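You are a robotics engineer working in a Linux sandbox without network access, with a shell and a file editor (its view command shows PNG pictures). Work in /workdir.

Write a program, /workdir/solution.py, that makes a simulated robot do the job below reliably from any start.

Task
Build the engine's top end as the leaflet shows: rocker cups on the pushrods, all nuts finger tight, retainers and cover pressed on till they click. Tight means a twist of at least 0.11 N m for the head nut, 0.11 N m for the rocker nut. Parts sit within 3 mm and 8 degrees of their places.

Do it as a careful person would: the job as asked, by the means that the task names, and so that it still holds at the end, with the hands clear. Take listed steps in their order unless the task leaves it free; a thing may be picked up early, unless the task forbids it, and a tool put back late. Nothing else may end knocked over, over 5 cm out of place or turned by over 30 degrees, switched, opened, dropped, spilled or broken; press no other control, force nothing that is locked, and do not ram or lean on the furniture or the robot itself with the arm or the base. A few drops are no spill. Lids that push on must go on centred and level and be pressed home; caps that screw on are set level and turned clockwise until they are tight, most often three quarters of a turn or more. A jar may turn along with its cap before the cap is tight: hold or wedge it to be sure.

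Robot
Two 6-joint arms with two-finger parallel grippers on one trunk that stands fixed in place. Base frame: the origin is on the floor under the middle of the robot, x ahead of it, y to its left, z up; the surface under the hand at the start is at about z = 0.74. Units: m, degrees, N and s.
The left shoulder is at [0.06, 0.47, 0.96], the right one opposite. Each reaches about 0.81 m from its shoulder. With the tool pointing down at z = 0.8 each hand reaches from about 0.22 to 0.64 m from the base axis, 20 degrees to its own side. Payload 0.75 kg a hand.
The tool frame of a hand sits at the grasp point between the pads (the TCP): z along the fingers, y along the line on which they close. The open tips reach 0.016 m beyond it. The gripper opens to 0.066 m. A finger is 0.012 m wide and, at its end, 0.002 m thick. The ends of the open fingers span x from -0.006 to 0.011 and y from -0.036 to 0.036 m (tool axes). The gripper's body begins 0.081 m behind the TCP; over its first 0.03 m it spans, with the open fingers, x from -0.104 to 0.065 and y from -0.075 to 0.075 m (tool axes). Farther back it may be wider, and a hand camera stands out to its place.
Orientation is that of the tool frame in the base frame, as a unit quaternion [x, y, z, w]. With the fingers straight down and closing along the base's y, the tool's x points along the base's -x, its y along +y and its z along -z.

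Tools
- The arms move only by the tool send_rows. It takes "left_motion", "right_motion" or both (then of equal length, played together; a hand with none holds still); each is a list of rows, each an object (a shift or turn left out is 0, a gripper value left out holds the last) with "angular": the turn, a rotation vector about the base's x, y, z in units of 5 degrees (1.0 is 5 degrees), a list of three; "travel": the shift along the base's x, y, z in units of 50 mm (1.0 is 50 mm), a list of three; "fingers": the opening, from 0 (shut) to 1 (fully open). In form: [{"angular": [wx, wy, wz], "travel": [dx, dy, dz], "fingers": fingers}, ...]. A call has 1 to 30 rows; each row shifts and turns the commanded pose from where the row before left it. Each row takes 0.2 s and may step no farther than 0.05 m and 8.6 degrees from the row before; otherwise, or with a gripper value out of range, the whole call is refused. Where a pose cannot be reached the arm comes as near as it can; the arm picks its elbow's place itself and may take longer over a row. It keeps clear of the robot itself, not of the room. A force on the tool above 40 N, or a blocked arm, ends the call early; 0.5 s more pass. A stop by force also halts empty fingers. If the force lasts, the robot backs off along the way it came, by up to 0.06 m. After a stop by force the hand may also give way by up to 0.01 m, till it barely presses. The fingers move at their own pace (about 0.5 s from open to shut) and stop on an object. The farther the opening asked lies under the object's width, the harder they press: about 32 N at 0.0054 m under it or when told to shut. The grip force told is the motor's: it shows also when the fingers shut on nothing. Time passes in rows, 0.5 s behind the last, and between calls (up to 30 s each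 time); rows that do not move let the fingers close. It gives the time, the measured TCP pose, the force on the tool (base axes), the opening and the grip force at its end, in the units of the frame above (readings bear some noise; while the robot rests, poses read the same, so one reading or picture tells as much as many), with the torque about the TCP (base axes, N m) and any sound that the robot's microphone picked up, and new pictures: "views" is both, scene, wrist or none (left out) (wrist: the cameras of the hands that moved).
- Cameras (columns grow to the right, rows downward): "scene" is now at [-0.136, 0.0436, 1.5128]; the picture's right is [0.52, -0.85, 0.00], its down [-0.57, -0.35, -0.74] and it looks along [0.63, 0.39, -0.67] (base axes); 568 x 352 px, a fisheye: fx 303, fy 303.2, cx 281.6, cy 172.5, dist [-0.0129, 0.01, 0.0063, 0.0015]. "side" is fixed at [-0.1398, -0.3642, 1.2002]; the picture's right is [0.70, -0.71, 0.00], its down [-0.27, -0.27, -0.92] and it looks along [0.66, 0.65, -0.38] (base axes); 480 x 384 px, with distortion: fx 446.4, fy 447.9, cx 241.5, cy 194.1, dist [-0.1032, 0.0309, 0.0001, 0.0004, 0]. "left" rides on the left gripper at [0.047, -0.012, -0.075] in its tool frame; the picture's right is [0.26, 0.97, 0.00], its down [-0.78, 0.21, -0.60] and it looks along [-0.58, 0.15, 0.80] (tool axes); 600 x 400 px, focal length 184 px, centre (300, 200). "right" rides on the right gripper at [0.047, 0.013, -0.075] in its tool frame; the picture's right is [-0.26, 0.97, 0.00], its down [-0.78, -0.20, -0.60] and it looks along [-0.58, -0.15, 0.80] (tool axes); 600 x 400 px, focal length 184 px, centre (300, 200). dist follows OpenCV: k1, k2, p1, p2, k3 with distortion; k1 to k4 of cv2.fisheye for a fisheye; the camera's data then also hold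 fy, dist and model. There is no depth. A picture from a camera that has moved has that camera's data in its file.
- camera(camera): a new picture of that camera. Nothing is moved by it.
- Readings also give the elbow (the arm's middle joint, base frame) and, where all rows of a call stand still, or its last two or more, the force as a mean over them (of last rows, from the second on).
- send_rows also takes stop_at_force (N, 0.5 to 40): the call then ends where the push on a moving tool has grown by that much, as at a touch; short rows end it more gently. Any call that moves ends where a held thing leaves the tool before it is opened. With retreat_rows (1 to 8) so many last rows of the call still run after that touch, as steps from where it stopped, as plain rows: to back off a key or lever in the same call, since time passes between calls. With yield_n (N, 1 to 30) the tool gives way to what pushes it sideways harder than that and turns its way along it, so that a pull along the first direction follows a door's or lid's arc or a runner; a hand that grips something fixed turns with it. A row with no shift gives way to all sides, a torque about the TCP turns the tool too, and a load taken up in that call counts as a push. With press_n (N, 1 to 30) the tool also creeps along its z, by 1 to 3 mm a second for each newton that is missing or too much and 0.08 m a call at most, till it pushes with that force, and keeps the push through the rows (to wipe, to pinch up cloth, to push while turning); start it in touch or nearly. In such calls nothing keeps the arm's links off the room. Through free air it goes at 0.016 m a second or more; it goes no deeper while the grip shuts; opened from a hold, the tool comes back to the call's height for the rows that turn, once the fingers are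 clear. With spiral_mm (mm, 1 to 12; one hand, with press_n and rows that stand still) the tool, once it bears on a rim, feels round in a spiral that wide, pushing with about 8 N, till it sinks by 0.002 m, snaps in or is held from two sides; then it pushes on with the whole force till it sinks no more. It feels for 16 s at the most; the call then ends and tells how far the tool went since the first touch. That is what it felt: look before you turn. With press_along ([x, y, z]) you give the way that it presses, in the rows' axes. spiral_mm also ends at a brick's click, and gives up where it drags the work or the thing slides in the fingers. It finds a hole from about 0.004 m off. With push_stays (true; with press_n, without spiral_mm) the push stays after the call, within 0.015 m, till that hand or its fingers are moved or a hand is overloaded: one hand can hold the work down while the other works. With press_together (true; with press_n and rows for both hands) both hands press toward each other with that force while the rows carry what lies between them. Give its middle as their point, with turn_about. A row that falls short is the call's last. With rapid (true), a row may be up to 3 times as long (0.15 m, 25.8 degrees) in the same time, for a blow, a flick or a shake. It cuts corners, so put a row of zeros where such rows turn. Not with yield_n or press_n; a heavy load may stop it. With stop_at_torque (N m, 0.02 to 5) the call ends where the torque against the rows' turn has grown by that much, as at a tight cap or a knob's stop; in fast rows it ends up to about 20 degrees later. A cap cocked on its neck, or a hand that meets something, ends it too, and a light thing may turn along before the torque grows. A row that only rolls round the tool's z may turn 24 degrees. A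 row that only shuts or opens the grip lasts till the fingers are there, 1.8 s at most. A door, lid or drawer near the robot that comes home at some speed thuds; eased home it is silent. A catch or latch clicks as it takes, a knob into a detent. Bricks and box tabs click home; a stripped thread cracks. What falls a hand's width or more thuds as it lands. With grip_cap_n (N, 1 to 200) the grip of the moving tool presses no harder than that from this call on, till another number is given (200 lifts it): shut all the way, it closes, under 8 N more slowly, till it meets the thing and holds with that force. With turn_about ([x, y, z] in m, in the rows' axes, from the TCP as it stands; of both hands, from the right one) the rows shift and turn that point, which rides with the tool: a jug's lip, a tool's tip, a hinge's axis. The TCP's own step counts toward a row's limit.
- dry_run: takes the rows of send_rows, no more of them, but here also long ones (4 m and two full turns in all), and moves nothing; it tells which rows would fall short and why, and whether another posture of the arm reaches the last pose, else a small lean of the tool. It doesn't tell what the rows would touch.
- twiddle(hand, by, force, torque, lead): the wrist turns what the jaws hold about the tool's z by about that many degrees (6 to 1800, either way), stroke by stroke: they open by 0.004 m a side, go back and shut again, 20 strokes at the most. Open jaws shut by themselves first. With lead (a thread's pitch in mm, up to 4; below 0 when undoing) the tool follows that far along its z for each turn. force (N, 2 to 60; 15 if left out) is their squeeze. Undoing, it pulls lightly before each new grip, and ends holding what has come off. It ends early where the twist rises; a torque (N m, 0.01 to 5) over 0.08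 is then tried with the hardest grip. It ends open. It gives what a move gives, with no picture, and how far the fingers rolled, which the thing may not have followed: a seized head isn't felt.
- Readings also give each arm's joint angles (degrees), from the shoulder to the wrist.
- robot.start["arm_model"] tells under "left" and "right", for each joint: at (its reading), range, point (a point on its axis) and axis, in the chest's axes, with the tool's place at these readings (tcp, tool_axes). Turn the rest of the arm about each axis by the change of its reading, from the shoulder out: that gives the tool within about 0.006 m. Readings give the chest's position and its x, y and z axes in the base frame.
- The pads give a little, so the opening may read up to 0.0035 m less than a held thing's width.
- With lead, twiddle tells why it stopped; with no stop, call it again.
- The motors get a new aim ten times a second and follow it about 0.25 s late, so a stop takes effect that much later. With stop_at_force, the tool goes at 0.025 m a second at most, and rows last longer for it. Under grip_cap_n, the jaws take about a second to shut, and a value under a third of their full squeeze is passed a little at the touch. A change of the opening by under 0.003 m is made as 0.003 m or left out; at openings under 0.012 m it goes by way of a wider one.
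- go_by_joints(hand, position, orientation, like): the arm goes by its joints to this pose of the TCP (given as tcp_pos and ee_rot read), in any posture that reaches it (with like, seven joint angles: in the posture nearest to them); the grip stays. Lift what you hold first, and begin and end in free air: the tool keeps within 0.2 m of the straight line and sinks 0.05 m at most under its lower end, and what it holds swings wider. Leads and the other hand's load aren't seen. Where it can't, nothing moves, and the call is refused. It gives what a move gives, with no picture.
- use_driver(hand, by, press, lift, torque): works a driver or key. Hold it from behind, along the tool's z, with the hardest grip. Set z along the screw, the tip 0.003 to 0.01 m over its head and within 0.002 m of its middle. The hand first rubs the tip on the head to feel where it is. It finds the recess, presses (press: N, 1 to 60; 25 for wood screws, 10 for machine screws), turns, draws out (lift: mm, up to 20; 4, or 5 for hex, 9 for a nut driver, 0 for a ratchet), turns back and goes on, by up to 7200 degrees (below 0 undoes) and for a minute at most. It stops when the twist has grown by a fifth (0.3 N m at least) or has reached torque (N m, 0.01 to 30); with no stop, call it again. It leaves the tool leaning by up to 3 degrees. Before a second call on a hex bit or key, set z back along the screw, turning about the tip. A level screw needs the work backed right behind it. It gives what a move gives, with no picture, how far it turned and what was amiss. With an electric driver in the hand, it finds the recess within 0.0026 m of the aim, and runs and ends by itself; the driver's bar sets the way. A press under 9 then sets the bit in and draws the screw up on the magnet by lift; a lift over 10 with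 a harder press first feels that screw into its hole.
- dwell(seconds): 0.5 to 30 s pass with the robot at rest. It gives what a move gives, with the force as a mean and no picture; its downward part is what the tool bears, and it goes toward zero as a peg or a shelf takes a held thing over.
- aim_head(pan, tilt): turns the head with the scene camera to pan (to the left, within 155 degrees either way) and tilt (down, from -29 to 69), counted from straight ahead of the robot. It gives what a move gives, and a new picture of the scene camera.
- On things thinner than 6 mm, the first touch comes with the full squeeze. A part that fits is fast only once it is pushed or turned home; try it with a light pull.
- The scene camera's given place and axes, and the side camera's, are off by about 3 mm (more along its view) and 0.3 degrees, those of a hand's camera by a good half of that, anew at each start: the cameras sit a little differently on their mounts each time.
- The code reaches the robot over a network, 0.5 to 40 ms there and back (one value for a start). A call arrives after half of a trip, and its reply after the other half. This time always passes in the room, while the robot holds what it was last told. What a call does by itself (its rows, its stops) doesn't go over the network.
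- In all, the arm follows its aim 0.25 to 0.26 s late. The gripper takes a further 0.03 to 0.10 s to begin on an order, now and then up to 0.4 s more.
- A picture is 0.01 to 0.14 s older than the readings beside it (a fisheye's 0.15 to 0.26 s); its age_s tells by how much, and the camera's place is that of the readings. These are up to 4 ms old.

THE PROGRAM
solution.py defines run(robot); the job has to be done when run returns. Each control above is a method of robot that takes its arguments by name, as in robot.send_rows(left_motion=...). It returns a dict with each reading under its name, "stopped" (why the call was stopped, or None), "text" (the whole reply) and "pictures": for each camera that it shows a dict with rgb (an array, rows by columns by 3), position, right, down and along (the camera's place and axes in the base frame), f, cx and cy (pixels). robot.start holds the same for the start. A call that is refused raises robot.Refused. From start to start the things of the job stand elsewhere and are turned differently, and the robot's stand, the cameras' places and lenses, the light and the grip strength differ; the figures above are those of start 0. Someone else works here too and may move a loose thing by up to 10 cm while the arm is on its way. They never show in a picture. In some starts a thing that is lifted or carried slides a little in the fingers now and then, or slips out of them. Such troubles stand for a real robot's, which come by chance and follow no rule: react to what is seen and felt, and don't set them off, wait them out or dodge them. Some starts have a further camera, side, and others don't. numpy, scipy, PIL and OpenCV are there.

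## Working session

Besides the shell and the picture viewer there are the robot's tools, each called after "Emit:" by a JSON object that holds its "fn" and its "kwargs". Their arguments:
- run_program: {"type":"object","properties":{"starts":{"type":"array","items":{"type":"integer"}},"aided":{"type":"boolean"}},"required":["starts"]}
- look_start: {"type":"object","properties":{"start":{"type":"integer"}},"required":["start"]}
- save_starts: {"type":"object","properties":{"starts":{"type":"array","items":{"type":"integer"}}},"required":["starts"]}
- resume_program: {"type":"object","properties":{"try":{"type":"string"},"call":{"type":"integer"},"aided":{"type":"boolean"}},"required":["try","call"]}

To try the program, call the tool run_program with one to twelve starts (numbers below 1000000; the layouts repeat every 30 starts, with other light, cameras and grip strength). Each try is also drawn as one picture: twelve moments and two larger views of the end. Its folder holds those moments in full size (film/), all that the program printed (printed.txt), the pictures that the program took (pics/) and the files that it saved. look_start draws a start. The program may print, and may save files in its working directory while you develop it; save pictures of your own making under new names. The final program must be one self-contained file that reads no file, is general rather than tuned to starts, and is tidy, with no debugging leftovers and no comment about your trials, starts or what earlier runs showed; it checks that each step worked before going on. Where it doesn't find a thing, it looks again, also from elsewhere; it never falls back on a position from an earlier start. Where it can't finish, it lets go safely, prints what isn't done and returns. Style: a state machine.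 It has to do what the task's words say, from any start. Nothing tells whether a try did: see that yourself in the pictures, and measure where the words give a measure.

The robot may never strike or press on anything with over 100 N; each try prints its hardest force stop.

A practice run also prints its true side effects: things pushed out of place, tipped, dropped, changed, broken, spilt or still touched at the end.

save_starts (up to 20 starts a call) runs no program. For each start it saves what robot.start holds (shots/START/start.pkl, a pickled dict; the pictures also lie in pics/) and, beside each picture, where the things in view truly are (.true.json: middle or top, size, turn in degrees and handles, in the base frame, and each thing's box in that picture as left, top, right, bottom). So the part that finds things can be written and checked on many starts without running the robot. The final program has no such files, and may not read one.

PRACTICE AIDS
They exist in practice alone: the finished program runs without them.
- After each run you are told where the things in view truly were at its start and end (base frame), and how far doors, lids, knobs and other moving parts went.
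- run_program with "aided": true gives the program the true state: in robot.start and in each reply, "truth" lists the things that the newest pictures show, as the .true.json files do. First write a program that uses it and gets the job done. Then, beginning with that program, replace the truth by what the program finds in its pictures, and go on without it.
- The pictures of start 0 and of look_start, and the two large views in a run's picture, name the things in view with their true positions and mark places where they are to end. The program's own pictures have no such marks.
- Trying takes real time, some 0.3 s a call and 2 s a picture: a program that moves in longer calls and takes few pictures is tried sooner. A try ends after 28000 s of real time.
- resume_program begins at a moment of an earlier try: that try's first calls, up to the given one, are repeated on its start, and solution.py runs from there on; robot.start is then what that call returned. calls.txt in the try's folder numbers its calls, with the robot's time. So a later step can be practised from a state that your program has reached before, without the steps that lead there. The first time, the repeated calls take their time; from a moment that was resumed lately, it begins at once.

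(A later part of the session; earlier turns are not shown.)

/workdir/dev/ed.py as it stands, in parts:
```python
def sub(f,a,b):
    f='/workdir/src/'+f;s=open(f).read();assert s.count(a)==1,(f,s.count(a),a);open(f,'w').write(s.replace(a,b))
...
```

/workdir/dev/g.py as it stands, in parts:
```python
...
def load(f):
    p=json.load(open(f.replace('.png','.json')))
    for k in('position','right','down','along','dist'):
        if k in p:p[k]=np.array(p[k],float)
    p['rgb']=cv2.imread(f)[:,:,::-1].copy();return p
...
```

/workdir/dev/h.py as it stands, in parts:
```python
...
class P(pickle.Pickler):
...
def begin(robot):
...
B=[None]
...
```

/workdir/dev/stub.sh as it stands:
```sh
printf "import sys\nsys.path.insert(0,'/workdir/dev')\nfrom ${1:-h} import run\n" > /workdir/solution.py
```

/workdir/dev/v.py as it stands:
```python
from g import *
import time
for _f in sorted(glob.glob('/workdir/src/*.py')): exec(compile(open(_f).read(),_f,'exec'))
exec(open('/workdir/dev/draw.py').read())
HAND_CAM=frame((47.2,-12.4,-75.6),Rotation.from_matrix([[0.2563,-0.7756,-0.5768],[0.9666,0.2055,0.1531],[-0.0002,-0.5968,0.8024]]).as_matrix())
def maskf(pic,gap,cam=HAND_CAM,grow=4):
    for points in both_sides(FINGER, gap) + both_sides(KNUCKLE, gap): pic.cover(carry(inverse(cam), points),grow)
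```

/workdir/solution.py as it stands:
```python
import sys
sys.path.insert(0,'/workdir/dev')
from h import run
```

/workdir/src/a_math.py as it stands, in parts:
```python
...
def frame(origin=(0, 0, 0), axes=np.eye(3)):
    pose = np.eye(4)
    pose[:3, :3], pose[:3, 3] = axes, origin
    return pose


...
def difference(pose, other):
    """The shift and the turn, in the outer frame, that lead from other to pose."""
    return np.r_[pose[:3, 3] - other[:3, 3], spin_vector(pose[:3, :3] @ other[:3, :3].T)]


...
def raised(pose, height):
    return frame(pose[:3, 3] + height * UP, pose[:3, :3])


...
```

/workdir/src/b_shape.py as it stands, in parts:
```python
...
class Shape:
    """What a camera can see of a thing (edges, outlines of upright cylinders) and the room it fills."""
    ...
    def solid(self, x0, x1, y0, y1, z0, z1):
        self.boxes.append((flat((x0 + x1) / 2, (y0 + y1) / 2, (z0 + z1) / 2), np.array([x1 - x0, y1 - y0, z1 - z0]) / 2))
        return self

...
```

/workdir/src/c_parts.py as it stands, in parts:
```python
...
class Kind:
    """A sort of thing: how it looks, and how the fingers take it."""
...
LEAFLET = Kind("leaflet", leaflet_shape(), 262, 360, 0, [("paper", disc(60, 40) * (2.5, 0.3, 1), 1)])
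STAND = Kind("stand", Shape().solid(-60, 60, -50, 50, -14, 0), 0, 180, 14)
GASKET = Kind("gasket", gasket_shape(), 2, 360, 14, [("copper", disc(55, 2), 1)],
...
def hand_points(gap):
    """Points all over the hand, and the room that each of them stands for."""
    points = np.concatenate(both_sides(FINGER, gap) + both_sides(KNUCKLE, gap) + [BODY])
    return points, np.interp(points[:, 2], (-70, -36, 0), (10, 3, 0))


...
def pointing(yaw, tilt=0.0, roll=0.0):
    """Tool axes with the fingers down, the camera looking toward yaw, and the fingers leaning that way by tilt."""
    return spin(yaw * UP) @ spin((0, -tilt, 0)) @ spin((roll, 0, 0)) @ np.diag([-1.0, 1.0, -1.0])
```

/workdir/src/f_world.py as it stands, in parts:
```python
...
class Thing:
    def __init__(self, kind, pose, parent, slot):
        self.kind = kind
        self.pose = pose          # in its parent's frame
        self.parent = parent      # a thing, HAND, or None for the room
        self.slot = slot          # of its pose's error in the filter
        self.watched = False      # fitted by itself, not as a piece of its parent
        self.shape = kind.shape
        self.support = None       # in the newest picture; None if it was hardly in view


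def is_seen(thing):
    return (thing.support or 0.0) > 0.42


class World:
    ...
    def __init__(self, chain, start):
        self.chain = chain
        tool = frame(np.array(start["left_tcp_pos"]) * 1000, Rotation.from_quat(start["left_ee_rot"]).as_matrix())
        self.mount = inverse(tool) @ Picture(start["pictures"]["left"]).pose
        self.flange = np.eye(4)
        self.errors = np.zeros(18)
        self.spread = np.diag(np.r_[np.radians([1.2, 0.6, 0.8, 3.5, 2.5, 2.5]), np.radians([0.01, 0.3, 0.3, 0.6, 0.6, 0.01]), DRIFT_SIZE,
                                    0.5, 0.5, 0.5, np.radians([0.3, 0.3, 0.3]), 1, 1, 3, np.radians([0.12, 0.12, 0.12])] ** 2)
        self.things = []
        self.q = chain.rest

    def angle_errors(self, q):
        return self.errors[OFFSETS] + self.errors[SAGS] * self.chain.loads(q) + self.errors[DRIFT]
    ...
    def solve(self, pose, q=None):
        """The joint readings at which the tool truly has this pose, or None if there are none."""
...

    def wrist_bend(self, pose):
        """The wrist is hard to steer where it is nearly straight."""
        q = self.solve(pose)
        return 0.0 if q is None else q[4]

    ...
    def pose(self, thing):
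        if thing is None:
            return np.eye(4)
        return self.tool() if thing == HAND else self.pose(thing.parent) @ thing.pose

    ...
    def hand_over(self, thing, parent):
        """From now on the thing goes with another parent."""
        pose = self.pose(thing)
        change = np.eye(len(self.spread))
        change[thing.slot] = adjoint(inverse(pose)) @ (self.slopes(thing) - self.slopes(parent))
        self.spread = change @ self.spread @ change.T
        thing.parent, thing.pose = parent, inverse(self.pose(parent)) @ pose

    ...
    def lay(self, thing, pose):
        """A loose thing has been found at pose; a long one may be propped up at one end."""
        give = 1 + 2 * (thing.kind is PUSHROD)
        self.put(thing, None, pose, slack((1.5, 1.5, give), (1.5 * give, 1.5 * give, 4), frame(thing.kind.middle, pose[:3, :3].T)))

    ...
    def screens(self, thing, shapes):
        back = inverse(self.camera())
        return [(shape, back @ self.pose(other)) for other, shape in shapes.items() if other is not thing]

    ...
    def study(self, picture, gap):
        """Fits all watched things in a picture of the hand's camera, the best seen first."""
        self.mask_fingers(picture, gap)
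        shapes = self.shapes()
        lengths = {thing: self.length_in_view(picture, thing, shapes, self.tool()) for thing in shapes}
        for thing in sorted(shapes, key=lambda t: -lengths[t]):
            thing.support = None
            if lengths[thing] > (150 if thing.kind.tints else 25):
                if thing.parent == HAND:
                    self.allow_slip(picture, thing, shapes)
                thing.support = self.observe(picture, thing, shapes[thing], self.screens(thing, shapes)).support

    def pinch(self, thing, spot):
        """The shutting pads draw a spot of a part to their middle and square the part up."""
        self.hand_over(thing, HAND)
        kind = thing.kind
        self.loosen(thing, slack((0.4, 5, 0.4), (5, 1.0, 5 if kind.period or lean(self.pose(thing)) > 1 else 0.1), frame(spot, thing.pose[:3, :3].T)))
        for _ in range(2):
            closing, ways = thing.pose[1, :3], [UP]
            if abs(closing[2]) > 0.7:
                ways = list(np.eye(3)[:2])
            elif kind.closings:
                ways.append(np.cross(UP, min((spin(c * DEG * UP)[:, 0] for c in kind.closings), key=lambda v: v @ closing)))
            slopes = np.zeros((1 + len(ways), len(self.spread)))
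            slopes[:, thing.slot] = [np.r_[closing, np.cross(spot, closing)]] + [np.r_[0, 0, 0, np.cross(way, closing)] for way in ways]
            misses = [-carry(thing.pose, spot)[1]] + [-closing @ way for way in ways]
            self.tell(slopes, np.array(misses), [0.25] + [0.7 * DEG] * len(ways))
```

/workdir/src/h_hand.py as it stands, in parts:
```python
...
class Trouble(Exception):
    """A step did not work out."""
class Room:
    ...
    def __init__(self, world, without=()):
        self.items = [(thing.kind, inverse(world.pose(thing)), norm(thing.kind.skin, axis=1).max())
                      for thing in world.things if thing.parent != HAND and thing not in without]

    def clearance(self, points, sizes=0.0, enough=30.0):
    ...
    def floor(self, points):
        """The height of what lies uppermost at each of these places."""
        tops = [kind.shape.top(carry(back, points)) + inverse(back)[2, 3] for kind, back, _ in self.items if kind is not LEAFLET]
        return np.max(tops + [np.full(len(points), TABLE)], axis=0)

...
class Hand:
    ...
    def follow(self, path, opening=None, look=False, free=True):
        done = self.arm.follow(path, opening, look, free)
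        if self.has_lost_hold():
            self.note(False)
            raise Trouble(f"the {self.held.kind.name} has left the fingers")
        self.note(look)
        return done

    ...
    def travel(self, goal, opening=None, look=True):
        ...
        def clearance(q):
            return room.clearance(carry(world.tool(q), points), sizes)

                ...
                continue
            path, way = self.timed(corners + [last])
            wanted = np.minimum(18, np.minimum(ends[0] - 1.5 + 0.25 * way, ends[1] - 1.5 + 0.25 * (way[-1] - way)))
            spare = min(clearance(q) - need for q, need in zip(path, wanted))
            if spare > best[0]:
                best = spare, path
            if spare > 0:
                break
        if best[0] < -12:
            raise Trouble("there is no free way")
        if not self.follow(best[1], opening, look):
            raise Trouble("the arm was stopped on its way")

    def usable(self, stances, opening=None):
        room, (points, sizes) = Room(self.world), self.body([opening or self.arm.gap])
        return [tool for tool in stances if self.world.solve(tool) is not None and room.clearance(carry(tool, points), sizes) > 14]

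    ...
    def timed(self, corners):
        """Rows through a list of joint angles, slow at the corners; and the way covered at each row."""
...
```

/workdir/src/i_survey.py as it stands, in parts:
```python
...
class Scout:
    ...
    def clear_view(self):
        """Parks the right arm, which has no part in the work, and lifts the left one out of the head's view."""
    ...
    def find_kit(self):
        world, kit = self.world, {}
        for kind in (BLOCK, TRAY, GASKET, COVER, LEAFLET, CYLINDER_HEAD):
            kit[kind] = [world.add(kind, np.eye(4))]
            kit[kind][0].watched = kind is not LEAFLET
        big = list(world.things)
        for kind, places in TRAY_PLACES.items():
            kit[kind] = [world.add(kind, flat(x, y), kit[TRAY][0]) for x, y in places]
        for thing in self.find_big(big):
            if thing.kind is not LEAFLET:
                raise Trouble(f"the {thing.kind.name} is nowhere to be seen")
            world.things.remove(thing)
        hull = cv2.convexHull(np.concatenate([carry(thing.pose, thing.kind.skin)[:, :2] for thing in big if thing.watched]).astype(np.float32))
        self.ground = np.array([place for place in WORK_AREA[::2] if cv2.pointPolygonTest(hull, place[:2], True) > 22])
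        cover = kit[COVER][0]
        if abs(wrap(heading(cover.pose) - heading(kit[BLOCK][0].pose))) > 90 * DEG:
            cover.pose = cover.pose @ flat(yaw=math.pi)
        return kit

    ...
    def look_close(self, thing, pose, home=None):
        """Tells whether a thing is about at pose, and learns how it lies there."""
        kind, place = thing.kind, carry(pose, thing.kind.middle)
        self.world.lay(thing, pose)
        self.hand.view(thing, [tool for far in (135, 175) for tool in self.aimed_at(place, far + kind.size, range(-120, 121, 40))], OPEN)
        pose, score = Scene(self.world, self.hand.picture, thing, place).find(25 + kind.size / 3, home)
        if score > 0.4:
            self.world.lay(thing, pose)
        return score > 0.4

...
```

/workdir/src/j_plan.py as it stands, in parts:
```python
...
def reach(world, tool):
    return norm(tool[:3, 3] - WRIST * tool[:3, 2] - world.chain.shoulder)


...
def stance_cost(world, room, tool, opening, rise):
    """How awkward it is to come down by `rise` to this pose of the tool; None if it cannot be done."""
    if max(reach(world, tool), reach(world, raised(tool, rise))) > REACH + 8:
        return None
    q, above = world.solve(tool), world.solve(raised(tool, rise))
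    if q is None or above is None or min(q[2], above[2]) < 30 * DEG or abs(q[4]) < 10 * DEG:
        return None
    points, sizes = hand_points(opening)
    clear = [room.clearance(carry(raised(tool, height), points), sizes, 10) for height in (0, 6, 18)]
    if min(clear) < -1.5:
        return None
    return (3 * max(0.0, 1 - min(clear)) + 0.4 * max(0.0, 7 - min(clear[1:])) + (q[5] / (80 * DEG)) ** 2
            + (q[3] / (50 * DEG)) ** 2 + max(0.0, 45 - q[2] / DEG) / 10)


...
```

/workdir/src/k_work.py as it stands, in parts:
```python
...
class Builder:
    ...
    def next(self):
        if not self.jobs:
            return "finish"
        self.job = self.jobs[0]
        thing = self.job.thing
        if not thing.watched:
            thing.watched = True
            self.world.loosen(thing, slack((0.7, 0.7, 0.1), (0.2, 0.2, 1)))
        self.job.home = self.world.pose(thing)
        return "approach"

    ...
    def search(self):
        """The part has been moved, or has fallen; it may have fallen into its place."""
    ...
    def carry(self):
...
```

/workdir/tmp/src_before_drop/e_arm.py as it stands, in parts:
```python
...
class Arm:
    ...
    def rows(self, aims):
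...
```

View /workdir/tmp/m.png

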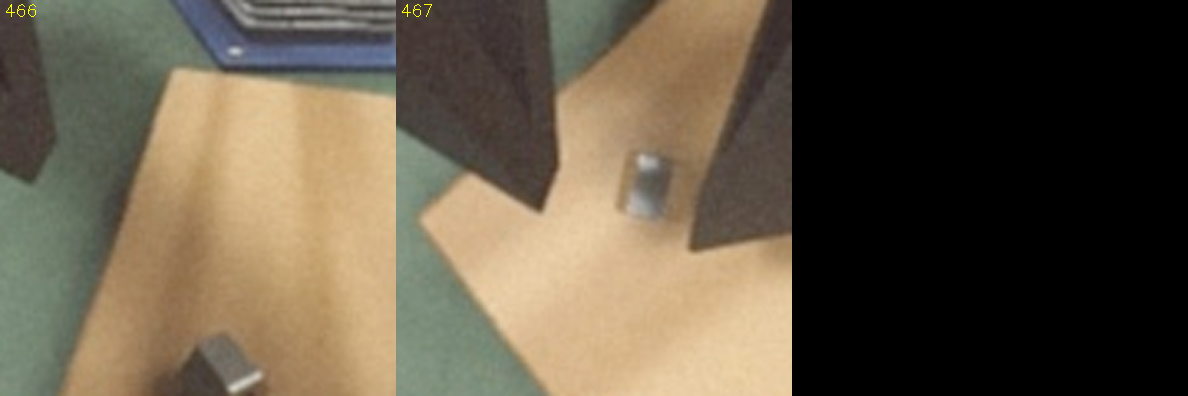

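```bash
cd /workdir; cat > dev/x18.py <<'E'
"""probes the robot's body with dry runs"""
from h import *
import random
def run(robot):
    b=begin(robot);B[0]=b;b.scout.clear_view();w,hand,arm=b.world,b.hand,b.arm
    hand.follow(hand.timed([arm.q,w.solve(frame((330,200,1000),pointing(-0.5)))])[0])
    rnd=np.random.default_rng(1);out=[]
    while len(out)<400:
        p=frame(rnd.uniform((110,-200,750),(330,330,950)),pointing(rnd.uniform(-math.pi,math.pi),rnd.uniform(-40,48)*DEG))
        q=w.solve(p)
        if q is None or abs(q[4])<10*DEG: continue
        aims=[arm.aim+s*(q-arm.aim) for s in np.linspace(0,1,7)[1:]];rows=[];c=arm.commanded
        for a in aims:
            d=difference(arm.chain.pose(a),c);c=arm.chain.pose(a);rows.append({'travel':(d[:3]/50).tolist(),'angular':(d[3:]/DEG/5).tolist()})
        try: t=robot.dry_run(left_motion=rows)['text']
        except robot.Refused as e: t='REF '+str(e)
        out.append((q,p,t))
    pickle.dump(out,open('probe.pkl','wb'))
    for o in out[:6]: print(o[2][:300])
E
sh dev/stub.sh x18
```

```text
(no output)
```

Emit:
{"fn": "run_program", "kwargs": {"starts": [0], "aided": true}}

```text
start 0: the program ran to its end; ended at 30 s after 404 calls; force stops 0; side effects: none; picture: runs/041_start0/film.png
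truly, at the start (base frame, m): locating dowel middle [0.566, 0.089, 0.76], turned -111.0 degrees; locating dowel middle [0.548, 0.042, 0.76], turned -111.0 degrees; copper head gasket middle [0.355, 0.532, 0.755], turned -76.0 degrees; cylinder head middle [0.53, 0.536, 0.784], turned -76.0 degrees; valve spring middle [0.51, 0.11, 0.761], turned -111.0 degrees; engine pushrod middle [0.522, -0.023, 0.805], turned -111.0 degrees; rocker arm middle [0.444, 0.018, 0.757], turned -111.0 degrees; valve spring middle [0.492, 0.064, 0.761], turned -111.0 degrees; engine pushrod middle [0.503, -0.075, 0.805], turned -111.0 degrees; rocker arm middle [0.427, -0.024, 0.757], turned -111.0 degrees; head nut middle [0.398, 0.153, 0.761], turned -111.0 degrees; head nut middle [0.377, 0.099, 0.761], turned -111.0 degrees; head nut middle [0.356, 0.045, 0.761], turned -111.0 degrees; head nut middle [0.335, -0.009, 0.761], turned -111.0 degrees; spring retainer middle [0.454, 0.132, 0.754], turned -111.0 degrees; rocker nut middle [0.439, -0.074, 0.757], turned -111.0 degrees
truly, at the end (base frame, m): locating dowel middle [0.566, 0.089, 0.76], turned -111.0 degrees; locating dowel middle [0.548, 0.042, 0.76], turned -111.0 degrees; copper head gasket middle [0.355, 0.532, 0.755], turned -76.0 degrees; cylinder head middle [0.53, 0.536, 0.784], turned -76.0 degrees; valve spring middle [0.51, 0.11, 0.761], turned -111.0 degrees; engine pushrod middle [0.522, -0.023, 0.805], turned -111.0 degrees; rocker arm middle [0.444, 0.018, 0.757], turned -111.0 degrees; valve spring middle [0.492, 0.064, 0.761], turned -111.0 degrees; engine pushrod middle [0.503, -0.075, 0.805], turned -111.0 degrees; rocker arm middle [0.427, -0.024, 0.757], turned -111.0 degrees; head nut middle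 [0.398, 0.153, 0.761], turned -111.0 degrees; head nut middle [0.377, 0.099, 0.761], turned -111.0 degrees; head nut middle [0.356, 0.045, 0.761], turned -111.0 degrees; head nut middle [0.335, -0.009, 0.761], turned -111.0 degrees; spring retainer middle [0.454, 0.132, 0.754], turned -111.0 degrees; rocker nut middle [0.439, -0.074, 0.757], turned -111.0 degrees
left hand would fall short: row 6 (row 6: the arm would meet the robot's body; short by 0.007 m and 5.0 degrees; no clear posture reaches the last pose from here; it does with the tool turned by [-6.0, 13.0, -2.0] degrees about the base axes)
every row is in reach
every row is in reach
every row is in reach
every row is in reach
every row is in reach
```

```bash
cd /workdir/dev; python3 - <<'E'
from h import *
import re,collections
D=pickle.load(open('/workdir/runs/041_start0/probe.pkl','rb'))
bad=np.array([bool(re.search(r'row 6: ',t)) for q,p,t in D]);print(bad.sum(),len(bad),collections.Counter(re.sub(r'[-\d.]+','',t)[:90] for q,p,t in D).most_common(6))
Q=np.array([q for q,p,t in D]);P=np.array([p for q,p,t in D])
pts,sz=hand_points(40)
def feat(p):
    c=carry(p,pts);w=p[:3,3]-WRIST*p[:3,2]
    return np.hypot(c[:,0],c[:,1]).min(),np.hypot(*w[:2]),np.hypot(*p[:2,3]),c[:,0].min()
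F=np.array([feat(p) for p in P])
for k,n in enumerate(('hand r','wrist r','tcp r','min x')):
    print(n,'bad max',np.sort(F[bad,k])[-6:].round(0),'good min',np.sort(F[~bad,k])[:6].round(0))
o=np.argsort(F[:,1])
for i in o[:90]:
    if bad[i] or F[i,1]<215: print(int(bad[i]),F[i].round(0),P[i][:3,3].round(0),(P[i][:3,3]-WRIST*P[i][:3,2]).round(0),(Q[i]/DEG).round(0))
E
```

```text
71 400 [('every row is in reach', 285), ("left hand would fall short: row  (row : the arm would meet the robot's body; short by  m a", 71), ("left hand would fall short: row ,  (row : the arm would meet the robot's body; short by  m", 33), ("left hand would fall short: row , ,  (row : the arm would meet the robot's body; short by ", 11)]
hand r bad max [256. 283. 284. 290. 293. 320.] good min [ 1.  2. 11. 11. 17. 19.]
wrist r bad max [375. 382. 391. 396. 419. 447.] good min [48. 60. 61. 63. 87. 95.]
tcp r bad max [361. 368. 377. 378. 385. 392.] good min [114. 122. 123. 124. 133. 134.]
min x bad max [130. 131. 133. 137. 137. 140.] good min [-82. -71. -68. -60. -54. -50.]
1 [  3.  23. 131. -83.] [125. -40. 840.] [  20.   10. 1003.] [ 95.  34.  91. -45.  50. -82.]
0 [ 11.  48. 195. -42.] [145. 131. 915.] [  35.   32. 1050.] [ 93.  25.  96. -31.  96. 143.]
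0 [ 17.  60. 155. -68.] [122. -95. 763.] [ -9. -59. 910.] [ 97.  57.  67. -50.  61. 109.]
0 [  2.  61. 147. -50.] [126.  75. 755.] [ 55. -24. 914.] [ 91.  50.  81. -21.  82. -26.]
0 [ 19.  63. 177. -54.] [144. 104. 933.] [   2.   63. 1068.] [ 98.  19. 102. -42.  85. 128.]
0 [ 27.  87. 139.   6.] [134.  36. 772.] [ 85.  22. 965.] [ 87.  36.  96. -18.  53. 114.]
0 [ 22.  95. 155. -35.] [136. -74. 762.] [ 71. -63. 950.] [ 89.  52.  68. -22.  58. -90.]
0 [ 11.  96. 122.   0.] [117. -33. 879.] [  96.    5. 1075.] [86. 28. 86. -6. 55. 28.]
0 [  1.  97. 186. -82.] [123. 139. 759.] [ 24.  94. 927.] [ 95.  33. 114. -34.  56. -35.]
0 [ 24.  99. 133.  -8.] [130. -28. 777.] [ 84.  52. 954.] [ 87.  34. 104. -36.  21.  58.]
1 [ 60. 106. 224.  44.] [220.  40. 800.] [105.  15. 961.] [ 84.  38.  93. -42.  61. 122.]
0 [ 32. 110. 164.  16.] [157. -46. 861.] [ 110.   -7. 1051.] [ 84.  32.  84. -16.  52.  53.]
0 [ 50. 110. 145.  14.] [139.  42. 947.] [ 108.   21. 1144.] [ 84.  21.  84. -10.  80. 120.]
0 [ 28. 113. 190. -17.] [ 133. -136.  774.] [ 93. -65. 957.] [  86.   52.   67.  -16.   41. -144.]
0 [ 63. 114. 220.  49.] [220.   2. 920.] [ 111.   24. 1087.] [ 83.  24.  91. -37.  60.  90.]
0 [ 31. 118. 114.  19.] [114.  -4. 884.] [ 118.   -7. 1084.] [83. 30. 81.  1. 70. 45.]
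0 [ 44. 119. 136.  34.] [128.  45. 881.] [ 118.  -17. 1071.] [ 83.  32.  79.  -5.  86. 165.]
1 [ 36. 125. 161. -15.] [136. -86. 827.] [ 109.  -60. 1024.] [  85.   45.   67.   -8.   61. -135.]
1 [ 41. 128. 123. -31.] [122.  19. 840.] [  76.  103. 1015.] [  88.   19.  116.  -33.   23. -126.]
0 [ 53. 128. 166.  26.] [159.  48. 750.] [113. -61. 912.] [ 84.  56.  67. -16.  89. 156.]
0 [ 37. 130. 123. -11.] [112.  51. 868.] [ 123.   41. 1067.] [  82.   23.   96.    3.   64. -140.]
0 [ 41. 130. 154.  17.] [143.  56. 929.] [ 107.   75. 1125.] [ 83.  12. 101. -11.  61.  60.]
1 [ 27. 132. 139.   5.] [139.   5. 818.] [ 131.   13. 1018.] [  81.   32.   91.   -2.   54. -143.]
0 [ 51. 137. 232.  48.] [232.  -7. 856.] [ 137.   -9. 1032.] [ 81.  35.  83. -32.  62. -82.]
0 [ 95. 138. 259.  63.] [243. -89. 909.] [ 123.  -63. 1066.] [ 83.  42.  62. -39.  67.  84.]
1 [ 45. 138. 138.  40.] [138.  -1. 834.] [ 138.   -1. 1034.] [ 81.  33.  86.  -0.  61. 140.]
0 [ 22. 138. 211.  12.] [189.  93. 935.] [ 103.   92. 1115.] [ 84.  10. 106. -29.  65. -83.]
0 [ 59. 140. 182.  31.] [154.  97. 911.] [ 127.   58. 1105.] [ 81.  17.  98. -10.  76. 139.]
0 [ 65. 141. 141. -17.] [116. -82. 876.] [ 108.  -89. 1076.] [ 85.  48.  49.  -2.  85. -47.]
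0 [ 53. 143. 169.  18.] [169.   3. 755.] [138. -34. 949.] [ 81.  48.  76. -11.  66. -43.]
0 [ 41. 143. 124.  37.] [124.  -3. 923.] [ 137.  -41. 1119.] [81. 35. 65.  2. 91. 10.]
0 [ 69. 144. 144.  16.] [129. -64. 811.] [ 131.  -60. 1011.] [ 82.  46.  66.   1.  67. -35.]
1 [ 52. 144. 185.  25.] [176. -58. 797.] [135. -51. 993.] [  82.   46.   70.  -13.   61. -101.]
0 [ 40. 148. 164. -15.] [113. 119. 795.] [ 89. 118. 993.] [ 85.  20. 120. -11.  41. -85.]
0 [ 75. 148. 212.  57.] [204.  59. 941.] [ 147.   20. 1128.] [ 79.  23.  84. -19.  82. 118.]
0 [ 72. 148. 195.  -8.] [126. 149. 761.] [ 81. 124. 954.] [ 86.  26. 121. -20.  42. 132.]
0 [ 61. 149. 235.  57.] [233. -31. 947.] [ 140.   50. 1104.] [ 79.  19.  95. -36.  41.  60.]
1 [ 30. 151. 205.  24.] [185.  88. 789.] [121.  90. 979.] [ 81.  26. 112. -28.  42. -79.]
0 [ 35. 152. 134.  34.] [132.  26. 904.] [ 150.   25. 1103.] [  79.   23.   88.    5.   70. -105.]
0 [ 64. 152. 207.  32.] [195. -69. 880.] [ 110. -105. 1058.] [ 85.  54.  42. -26.  93. 108.]
1 [ 45. 154. 183.  16.] [175.  52. 800.] [138.  69. 996.] [  79.   27.  106.  -15.   41. -115.]
0 [ 32. 155. 140.   6.] [127.  59. 793.] [138.  71. 992.] [ 79.  27. 107.   5.  44. -57.]
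0 [ 68. 156. 234.  58.] [234.   6. 908.] [ 141.  -66. 1071.] [ 81.  43.  59. -31.  96. 121.]
0 [ 82. 158. 165.  80.] [156.  53. 934.] [ 157.  -15. 1122.] [ 79.  30.  73.  -3.  97. -10.]
0 [ 78. 158. 204.  77.] [164. 121. 785.] [156.  26. 961.] [ 78.  38.  94.  -8.  75. 167.]
0 [ 83. 158. 216.  10.] [207.  62. 947.] [  80.  137. 1082.] [ 87.   5. 119. -62.  44.  99.]
1 [ 69. 159. 128.  69.] [128.  -3. 831.] [ 159.   -1. 1028.] [78. 34. 85. 10. 62. 78.]
1 [ 82. 160. 160.  69.] [149.  59. 826.] [ 160.   -5. 1015.] [78. 37. 84. -1. 79. -2.]
0 [ 84. 160. 197.  58.] [195. -26. 938.] [ 149.   60. 1113.] [ 78.  17.  96. -12.  40.  24.]
0 [ 68. 160. 233. -32.] [126. 196. 880.] [  83.  137. 1066.] [ 86.   7. 121. -15.  70. -33.]
1 [ 96. 161. 287. -13.] [177. 226. 851.] [ 63. 149. 995.] [ 90.  16. 127. -38.  70. 147.]
0 [ 56. 161. 147.  54.] [146. -16. 767.] [161.   6. 965.] [ 78.  40.  88.   8.  47. 126.]
0 [ 77. 163. 253.  25.] [202. 151. 763.] [ 68. 148. 911.] [ 89.  31. 126. -67.  47. 148.]
0 [ 59. 163. 194.  28.] [191.  35. 869.] [ 152.   60. 1064.] [  77.   21.  100.  -12.   50. -129.]
0 [ 89. 164. 179. -71.] [112. 139. 796.] [ 38. 160. 981.] [ 94.  17. 129. -40.  36. -68.]
0 [ 87. 165. 193.  69.] [191. -27. 893.] [ 161.   38. 1080.] [77. 23. 93. -6. 44. 16.]
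1 [ 66. 167. 153.  49.] [137. -68. 832.] [ 160.  -48. 1029.] [ 79.  43.  68.   8.  65. 116.]
0 [ 82. 168. 178.  74.] [177.  16. 905.] [ 167.   -7. 1103.] [ 77.  30.  77.  -4.  79. 146.]
0 [ 77. 168. 208.  41.] [208.  -3. 845.] [ 160.  -53. 1033.] [ 79.  44.  66. -17.  82. -51.]
0 [115. 169. 249.  52.] [ 203. -144.  877.] [ 144.  -89. 1060.] [ 81.  50.  49. -16.  63.  44.]
0 [ 49. 170. 219.  32.] [159. 151. 794.] [138.  99. 986.] [ 78.  24. 114. -11.  56. -27.]
1 [ 99. 174. 205. -27.] [180.  97. 794.] [ 78. 156. 955.] [ 87.  22. 129. -77.  30. -54.]
0 [ 83. 175. 224.  68.] [220. -42. 876.] [ 155.  -82. 1061.] [ 80.  49.  52. -21.  89. 114.]
0 [ 89. 177. 241.  70.] [239.  25. 853.] [ 155.   86. 1023.] [ 76.  22. 108. -41.  31.  72.]
0 [ 89. 177. 263.  82.] [ 213. -153.  861.] [ 170.  -50. 1027.] [ 78.  44.  67. -10.  36.  17.]
0 [ 90. 179. 197.  38.] [158. 118. 856.] [ 122.  131. 1052.] [ 80.  11. 119. -13.  45.  69.]
0 [100. 179. 195.  34.] [115. 157. 934.] [ 172.   48. 1092.] [  75.   21.   94.    8.  102. -168.]
0 [103. 181. 286.  78.] [ 221. -181.  884.] [ 166.  -73. 1043.] [ 79.  48.  56. -15.  40.  24.]
0 [ 78. 181. 219.  33.] [182. 122. 896.] [ 156.   93. 1092.] [ 76.  13. 106. -10.  67. -53.]
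1 [ 96. 182. 193.  96.] [182.  65. 785.] [169.  66. 985.] [ 75.  30. 104.  -5.  45.  71.]
0 [100. 182. 231.  43.] [ 128. -192.  869.] [ 155.  -94. 1041.] [ 80.  54.  46.  16.  53. -31.]
0 [105. 183. 200.  91.] [170. 105. 911.] [ 175.   54. 1104.] [74. 20. 94. -2. 82. -9.]
0 [123. 185. 223.  23.] [146. 169. 915.] [ 121.  140. 1112.] [ 80.   3. 116.  -9.  68. 132.]
0 [ 68. 185. 136.  61.] [136.  -9. 769.] [184.  25. 960.] [74. 39. 92. 23. 45. 95.]
1 [ 67. 186. 191.  64.] [189. -27. 827.] [ 184.  -29. 1027.] [ 76.  40.  74.  -2.  66. -89.]
1 [101. 186. 184.  39.] [164. -85. 816.] [ 167.  -81. 1016.] [ 79.  52.  54.   1.  73. -56.]
1 [105. 186. 187.  88.] [184.  32. 810.] [ 183.   34. 1010.] [74. 32. 94. -0. 54. 10.]
0 [ 72. 187. 211.  67.] [206. -44. 896.] [ 186.  -15. 1092.] [  75.   33.   74.   -4.   64. -159.]
0 [106. 187. 187. -17.] [163.  91. 927.] [  97.  160. 1103.] [  83.   -0.  122.  -28.   38. -124.]
0 [101. 188. 187.  68.] [165. -87. 936.] [ 168.  -84. 1136.] [ 79.  49.  36.   1.  94. 122.]
0 [ 93. 190. 160.  72.] [158. -29. 858.] [ 183.  -48. 1056.] [77. 42. 65.  6. 80. 40.]
0 [ 76. 190. 233.  26.] [184. 143. 853.] [ 124.  144. 1044.] [ 79.  10. 122. -24.  47. -86.]
0 [101. 190. 255.  94.] [254.  29. 923.] [ 184.  -48. 1094.] [ 77.  40.  61. -26.  97. 125.]
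1 [ 86. 190. 225.  75.] [220.  46. 757.] [190.  -1. 950.] [ 75.  44.  84. -13.  64. -41.]
0 [110. 191. 190.   8.] [161. 101. 859.] [  99.  164. 1039.] [ 83.   7. 128. -34.  28.  65.]
0 [ 67. 191. 146.  63.] [146.  -9. 920.] [ 181.  -61. 1109.] [ 77.  43.  54.   7. 101.  21.]
1 [ 65. 192. 164.  30.] [137.  90. 823.] [ 165.   97. 1021.] [ 74.  21. 111.  11.  49. -98.]
1 [116. 192. 200.  52.] [ 153. -128.  817.] [ 171.  -87. 1012.] [ 79.  54.  51.   8.  65. -37.]
1 [117. 193. 231. 109.] [ 206. -105.  757.] [193.   2. 926.] [ 74.  47.  84.  17.  17. 156.]
0 [111. 194. 259.  39.] [250.  69. 844.] [141. 133. 999.] [ 77.  18. 121. -70.  29. -74.]
```

```bash
cd /workdir/dev; python3 - <<'E'
from h import *
import re,collections
D=pickle.load(open('/workdir/runs/041_start0/probe.pkl','rb'))
bad=np.array([bool(re.search(r'row 6: ',t)) for q,p,t in D]);good=np.array([t.startswith('every') for q,p,t in D])
P=np.array([p for q,p,t in D]);Q=np.array([q for q,p,t in D])
pts,sz=hand_points(66)
# which x-z cell (ignoring y) separates
C=np.array([carry(p,pts) for p in P])
for name,sel in (('all',np.ones(len(pts),bool)),('body',pts[:,2]<-60),('fing',pts[:,2]>-60),('axis',None)):
    c=C[:,sel] if sel is not None else np.array([carry(p,[(0,0,z) for z in range(-200,1,20)]) for p in P])
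    best=[]
    for x in range(-40,180,10):
        for z in range(700,1100,10):
            d=np.hypot(c[...,0]-x,c[...,2]-z).min(1)
            for r in (10,20,40,60,80,100): best.append((((d<r)&good).sum()+((d>=r)&bad).sum(),x,z,r))
    print(name,sorted(best)[:3])
for i in np.flatnonzero(bad)[::3]: print(P[i][:3,3].round(0),(P[i][:3,3]-WRIST*P[i][:3,2]).round(0),(Q[i]/DEG).round(0),re.search(r'row 6: .*?short by (.*?) deg',D[i][2])[1])
E
```

```text
all [(np.int64(10), 150, 790, 40), (np.int64(12), 160, 820, 20), (np.int64(13), 120, 760, 80)]
body [(np.int64(32), 40, 810, 100), (np.int64(33), 50, 830, 80), (np.int64(34), 80, 860, 40)]
fing [(np.int64(9), 150, 790, 40), (np.int64(12), 160, 820, 20), (np.int64(13), 120, 760, 80)]
axis [(np.int64(18), 150, 750, 100), (np.int64(18), 150, 770, 80), (np.int64(18), 160, 750, 100)]
[223. 304. 779.] [181. 318. 974.] [  52.    5.  154.  -33.   13. -115.] 0.007 m and 5.0
[275.  35. 792.] [172. 105. 948.] [ 73.  30. 113. -79.  23. -70.] 0.061 m and 29.0
[139.   5. 818.] [ 131.   13. 1018.] [  81.   32.   91.   -2.   54. -143.] 0.06 m and 34.0
[156. 326. 895.] [  77.  412. 1058.] [  73.  -55.  169.  -26.   36. -137.] 0.027 m and 19.0
[214. 262. 778.] [192. 273. 976.] [ 56.   9. 145. -10.  20.  38.] 0.031 m and 1.0
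[178. -16. 788.] [277. -42. 960.] [  67.   55.   58.   24.   86. -133.] 0.022 m and 10.0
[136. -86. 827.] [ 109.  -60. 1024.] [  85.   45.   67.   -8.   61. -135.] 0.047 m and 20.0
[233.  25. 791.] [232.  26. 991.] [69. 37. 87.  0. 55. -2.] 0.011 m and 1.0
[ 206. -105.  757.] [193.   2. 926.] [ 74.  47.  84.  17.  17. 156.] 0.061 m and 22.0
[189.  62. 814.] [ 195.   73. 1014.] [ 71.  26. 103.   3.  49. -49.] 0.041 m and 13.0
[217. 309. 779.] [161. 291. 970.] [ 60.   7. 152. -45.  24. 120.] 0.025 m and 3.0
[170. 162. 810.] [116. 221. 993.] [ 77.   8. 141. -48.  15.  75.] 0.057 m and 8.0
[180.  97. 794.] [ 78. 156. 955.] [ 87.  22. 129. -77.  30. -54.] 0.06 m and 28.0
[176. -58. 797.] [135. -51. 993.] [  82.   46.   70.  -13.   61. -101.] 0.039 m and 16.0
[175.  52. 800.] [138.  69. 996.] [  79.   27.  106.  -15.   41. -115.] 0.033 m and 19.0
[141. 140. 816.] [169. 250. 981.] [  64.    9.  143.   90.   22. -125.] 0.049 m and 12.0
[189. 247. 789.] [257. 273. 976.] [ 45.  14. 136.  29.  43.  41.] 0.022 m and 5.0
[202. 273. 799.] [252. 305. 989.] [ 41.   8. 142.  27.  39.  50.] 0.016 m and 5.0
[194.  43. 808.] [ 189.   43. 1008.] [  73.   31.   96.   -2.   53. -102.] 0.008 m and 4.0
[184. 169. 833.] [ 215.  171. 1030.] [  63.   12.  122.   11.   50. -121.] 0.008 m and 5.0
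[125. -40. 840.] [  20.   10. 1003.] [ 95.  34.  91. -45.  50. -82.] 0.04 m and 17.0
[199. -14. 785.] [231.   1. 982.] [ 70.  42.  80.  12.  58. -92.] 0.03 m and 10.0
[137.  90. 823.] [ 165.   97. 1021.] [ 74.  21. 111.  11.  49. -98.] 0.045 m and 22.0
[177. 226. 851.] [ 63. 149. 995.] [ 90.  16. 127. -38.  70. 147.] 0.005 m and 3.0
```

View /workdir/runs/041_start0/film.png

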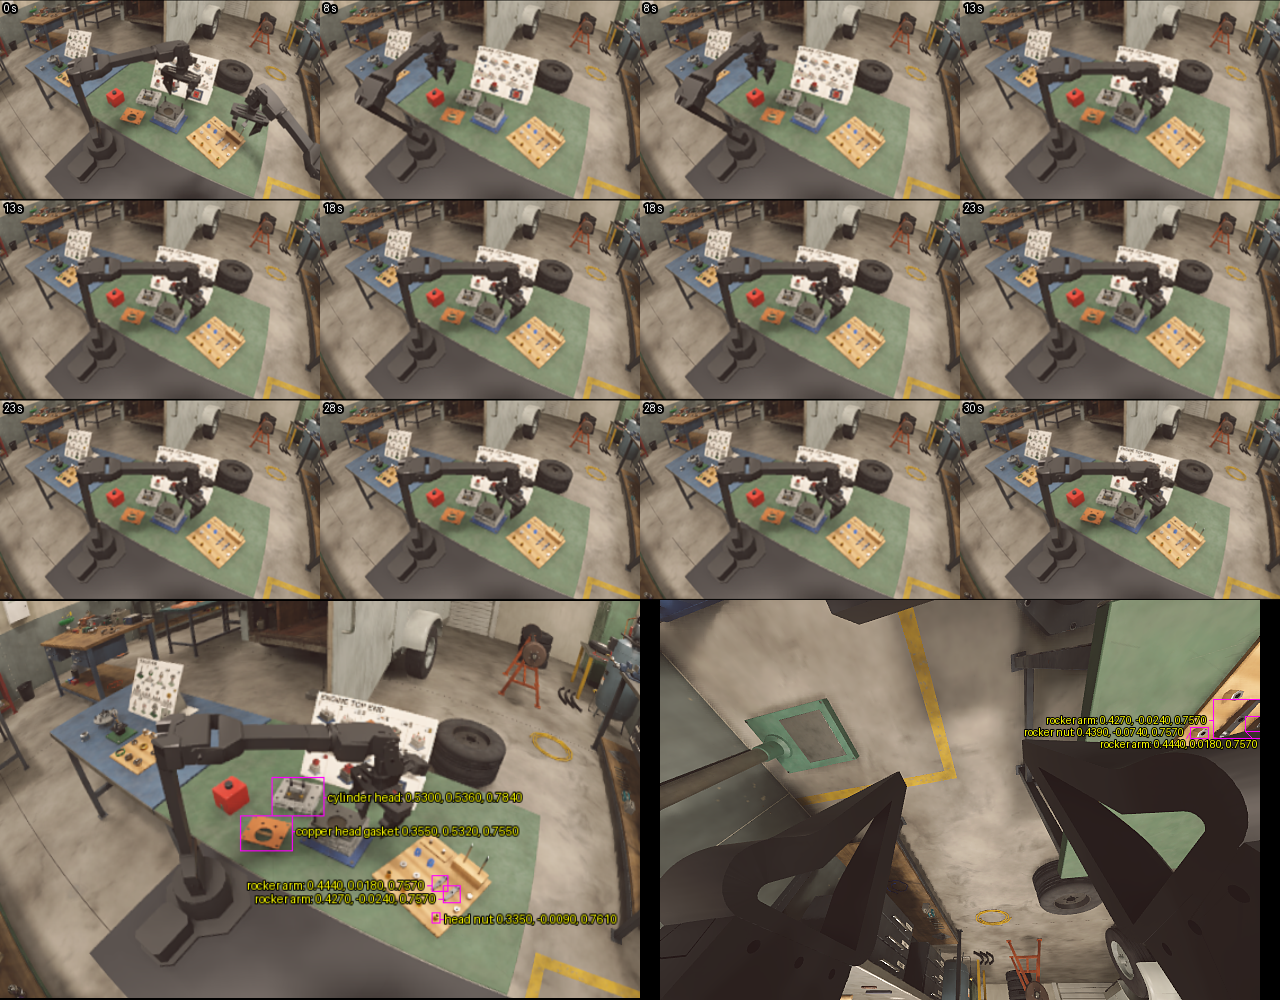

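```bash
cd /workdir/dev; python3 - <<'E'
from h import *
import re,collections
D=pickle.load(open('/workdir/runs/041_start0/probe.pkl','rb'))
bad=np.array([bool(re.search(r'row 6: ',t)) for q,p,t in D]);good=np.array([t.startswith('every') for q,p,t in D])
P=np.array([p for q,p,t in D]);Q=np.array([q for q,p,t in D])
pts,sz=hand_points(66)
C=np.array([carry(p,pts) for p in P])
best=[]
for x in range(150,230,5):
  for z1 in range(780,860,5):
    inside=((C[...,0]<x)&(C[...,2]<z1)).any(1)
    best.append((((~inside)&bad).sum(),(inside&good&(P[:,0,3]>170)).sum(),x,z1))
for k in range(0,9): print(min(b for b in best if b[0]==k) if any(b[0]==k for b in best) else '')
inside=((C[...,0]<195)&(C[...,2]<830)).any(1)
for i in np.flatnonzero(bad&~inside): print(P[i][:3,3].round(0),(Q[i]/DEG).round(0),C[i][:,0].min().round(0))
E
cd ..; python3 - <<'E'
import pickle,glob
for f in sorted(glob.glob('/workdir/shots/*/start.pkl'))[:30:3]:
    s=pickle.load(open(f,'rb'));print(s['chest position'],s['arm_model']['left']['point'][0],end='; ')
E
```

```text
(np.int64(1), np.int64(15), 175, 850)
(np.int64(2), np.int64(5), 175, 840)
(np.int64(3), np.int64(7), 180, 835)
(np.int64(4), np.int64(4), 175, 835)
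(np.int64(5), np.int64(5), 170, 840)

(np.int64(7), np.int64(3), 175, 830)
(np.int64(8), np.int64(4), 170, 835)
[237. 312. 842.] [ 27. -15. 165.  94.  18.  60.] 71.0
[156. 326. 895.] [  73.  -55.  169.  -26.   36. -137.] -31.0
[180. 322. 854.] [  43.    5.  134.    8.   69. -169.] 98.0
[177. 226. 851.] [ 90.  16. 127. -38.  70. 147.] -13.0
[0.0, -0.0001, 0.96] [0.06, 0.47, -0.048]; [0.0001, 0.0002, 0.96] [0.06, 0.47, -0.048]; [0.0, 0.0001, 0.96] [0.06, 0.47, -0.0481]; [-0.0002, -0.0, 0.9599] [0.06, 0.47, -0.048]; [0.0, -0.0, 0.9598] [0.06, 0.47, -0.048]; [-0.0001, 0.0, 0.96] [0.06, 0.47, -0.048]; [0.0001, -0.0002, 0.96] [0.06, 0.47, -0.048]; [-0.0, 0.0, 0.9599] [0.06, 0.47, -0.048]; [0.0002, 0.0001, 0.9601] [0.06, 0.47, -0.048]; [0.0, -0.0, 0.9598] [0.06, 0.47, -0.048]; 
```

```bash
cd /workdir; cat > /tmp/e.py <<'E'
from ed import *
sub('c_parts','''STAND = Kind(''','''PLINTH = Kind("robot", Shape().solid(-150, 172, -700, 700, 760, 836).rod(60, 470, 100, 836, 960), 0)
STAND = Kind(''')
sub('h_hand','''                      for thing in world.things if thing.parent != HAND and thing not in without]
''','''                      for thing in world.things if thing.parent != HAND and thing not in without] + [(PLINTH, np.eye(4), math.inf)]
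''')
sub('h_hand','''for kind, back, _ in self.items if kind is not LEAFLET]''','''for kind, back, _ in self.items if kind not in (LEAFLET, PLINTH)]''')
sub('h_hand','''        if not self.follow(best[1], opening, look):
            raise''','''        if not self.follow(best[1], opening, look):
            world.shunned.append(goal)
            raise''')
sub('h_hand','''        if best[0] < -12:
            raise Trouble("there is no free way")
        if not self.follow(best[1], opening, look):
            world.shunned.append(goal)
            raise Trouble("the arm was stopped on its way")''','''        if best[0] < -12 or not self.follow(best[1], opening, look):
            world.shunned.append(goal)
            raise Trouble("the arm's way is barred")''')
sub('h_hand','''        return [tool for tool in stances if self.world.solve(tool) is not None and room.clearance(carry(tool, points), sizes) > 14]''',
'''        stances = [tool for tool in stances if self.world.solve(tool) is not None and not self.world.shuns(tool)]
        return [tool for tool in stances if room.clearance(carry(tool, points), sizes) > 14]''')
sub('f_world','''        self.q = chain.rest
''','''        self.q = chain.rest
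        self.shunned = []    # poses of the tool that have led to trouble
''')
sub('f_world','''    def wrist_bend(self, pose):''','''    def shuns(self, pose):
        return any(norm(change[:2]) < 15 and norm(change[3:]) < 14 * DEG for change in (difference(pose, other) for other in self.shunned))

    def wrist_bend(self, pose):''')
sub('j_plan','''    if max(reach(world, tool), reach(world, raised(tool, rise))) > REACH + 8:''','''    if max(reach(world, tool), reach(world, raised(tool, rise))) > REACH + 8:''')
sub('j_plan','''            + (q[3] / (50 * DEG)) ** 2 + max(0.0, 45 - q[2] / DEG) / 10)''','''            + (q[3] / (50 * DEG)) ** 2 + max(0.0, 45 - q[2] / DEG) / 10 + 12 * world.shuns(tool))''')
sub('f_world','''        self.support = None       # in the newest picture; None if it was hardly in view
''','''        self.support = None       # in the newest picture; None if it was hardly in view
        self.least = 0.42         # the support at which it counts as seen
''')
sub('f_world','''    return (thing.support or 0.0) > 0.42''','''    return (thing.support or 0.0) > thing.least''')
sub('f_world','''self.screens(thing, shapes)).support
''','''self.screens(thing, shapes), thing.least + 0.03).support
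''')
sub('f_world','''        give = 1 + 2 * (thing.kind is PUSHROD)
''','''        give, thing.least = 1 + 2 * (thing.kind is PUSHROD), 0.27
''')
sub('f_world','''        self.hand_over(thing, HAND)
        kind = thing.kind
''','''        self.hand_over(thing, HAND)
        kind, thing.least = thing.kind, 0.42
''')
sub('i_survey','''        if score > 0.4:
            self.world.lay(thing, pose)
        return score > 0.4''','''        if score > 0.33:
            self.world.lay(thing, pose)
        return score > 0.33''')
sub('i_survey','''        raise Trouble(f"the {thing.kind.name} is nowhere to be seen")
''','''        refuted.clear()
        raise Trouble(f"the {thing.kind.name} is nowhere to be seen")
''') if False else None
sub('k_work','''        self.job = self.jobs[0]
        thing = self.job.thing
''','''        self.job, self.world.shunned = self.jobs[0], []
        thing = self.job.thing
''')
E
cd dev; cat ed.py; PYTHONPATH=. python3 /tmp/e.py; cd ..; grep -n "nowhere" src/*; cat dev/t9.py | head -40
```

```text
def sub(f,a,b):
    f='/workdir/src/'+f;s=open(f).read();assert s.count(a)==1,(f,s.count(a),a);open(f,'w').write(s.replace(a,b))
def between(f,a,b,new):
    f='/workdir/src/'+f;s=open(f).read();i=s.index(a);j=s.index(b,i+1) if b else len(s);open(f,'w').write(s[:i]+new+s[j:])
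src/i_survey.py:64:                raise Trouble(f"the {thing.kind.name} is nowhere to be seen")
src/i_survey.py:131:        raise Trouble(f"the {thing.kind.name} is nowhere to be seen")
from v import *
from t2 import truth
R=pickle.load(open('../tmp/lay.pkl','rb'))
for s in range(30):
    st=pickle.load(open(f'../shots/{s}/start.pkl','rb'));c=Chain(st);w=World(c,st);o=truth(s)
    B=R[s]['block'] if R[s]['block'][0,3]<600 else flat(455,340,822,-90*DEG)
    blk=w.add(BLOCK,B);tr=w.add(TRAY,o['tray']);kit={}
    kit[GASKET]=[w.add(GASKET,raised(o['gasket'],-2))];kit[CYLINDER_HEAD]=[w.add(CYLINDER_HEAD,raised(o['head'],-31.5))];kit[COVER]=[w.add(COVER,R[s]['cover'])]
    for k,ps in TRAY_PLACES.items(): kit[k]=[w.add(k,flat(x,y),tr) for x,y in ps]
    line='%2d '%s;t0=time.time()
    for k in(DOWEL,GASKET,CYLINDER_HEAD,HEAD_NUT,SPRING,RETAINER,PUSHROD,ROCKER,ROCKER_NUT,COVER):
        line+=' '+k.name.replace(' ','')[:5]+':'
        for t in kit[k]:
            tg={GASKET:B,CYLINDER_HEAD:raised(B,2),ROCKER:B@flat(21,0,75)}.get(k)
            g=choose_grip(w,t,range(0,52,4),tg,45 if k is PUSHROD else 30)
            line+=' --' if g is None else ' %d'%round(g.tilt/DEG)+('k%d'%g.rake if g.rake else '')+('r%d'%round(g.roll/DEG) if g.roll else '')
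            w.things.remove(t)
    print(line,'%.0fs'%(time.time()-t0))Traceback (most recent call last):
  File "/tmp/e.py", line 2, in <module>
    sub('c_parts','''STAND = Kind(''','''PLINTH = Kind("robot", Shape().solid(-150, 172, -700, 700, 760, 836).rod(60, 470, 100, 836, 960), 0)
    ~~~^^^^^^^^^^^^^^^^^^^^^^^^^^^^^^^^^^^^^^^^^^^^^^^^^^^^^^^^^^^^^^^^^^^^^^^^^^^^^^^^^^^^^^^^^^^^^^^^^^^^^^^^^^^^^^^^^^^^^^^^^^^^^^^^^^^^^^
    STAND = Kind(''')
    ^^^^^^^^^^^^^^^^^
  File "/workdir/dev/ed.py", line 2, in sub
    f='/workdir/src/'+f;s=open(f).read();assert s.count(a)==1,(f,s.count(a),a);open(f,'w').write(s.replace(a,b))
                          ~~~~^^^
FileNotFoundError: [Errno 2] No such file or directory: '/workdir/src/c_parts'
```

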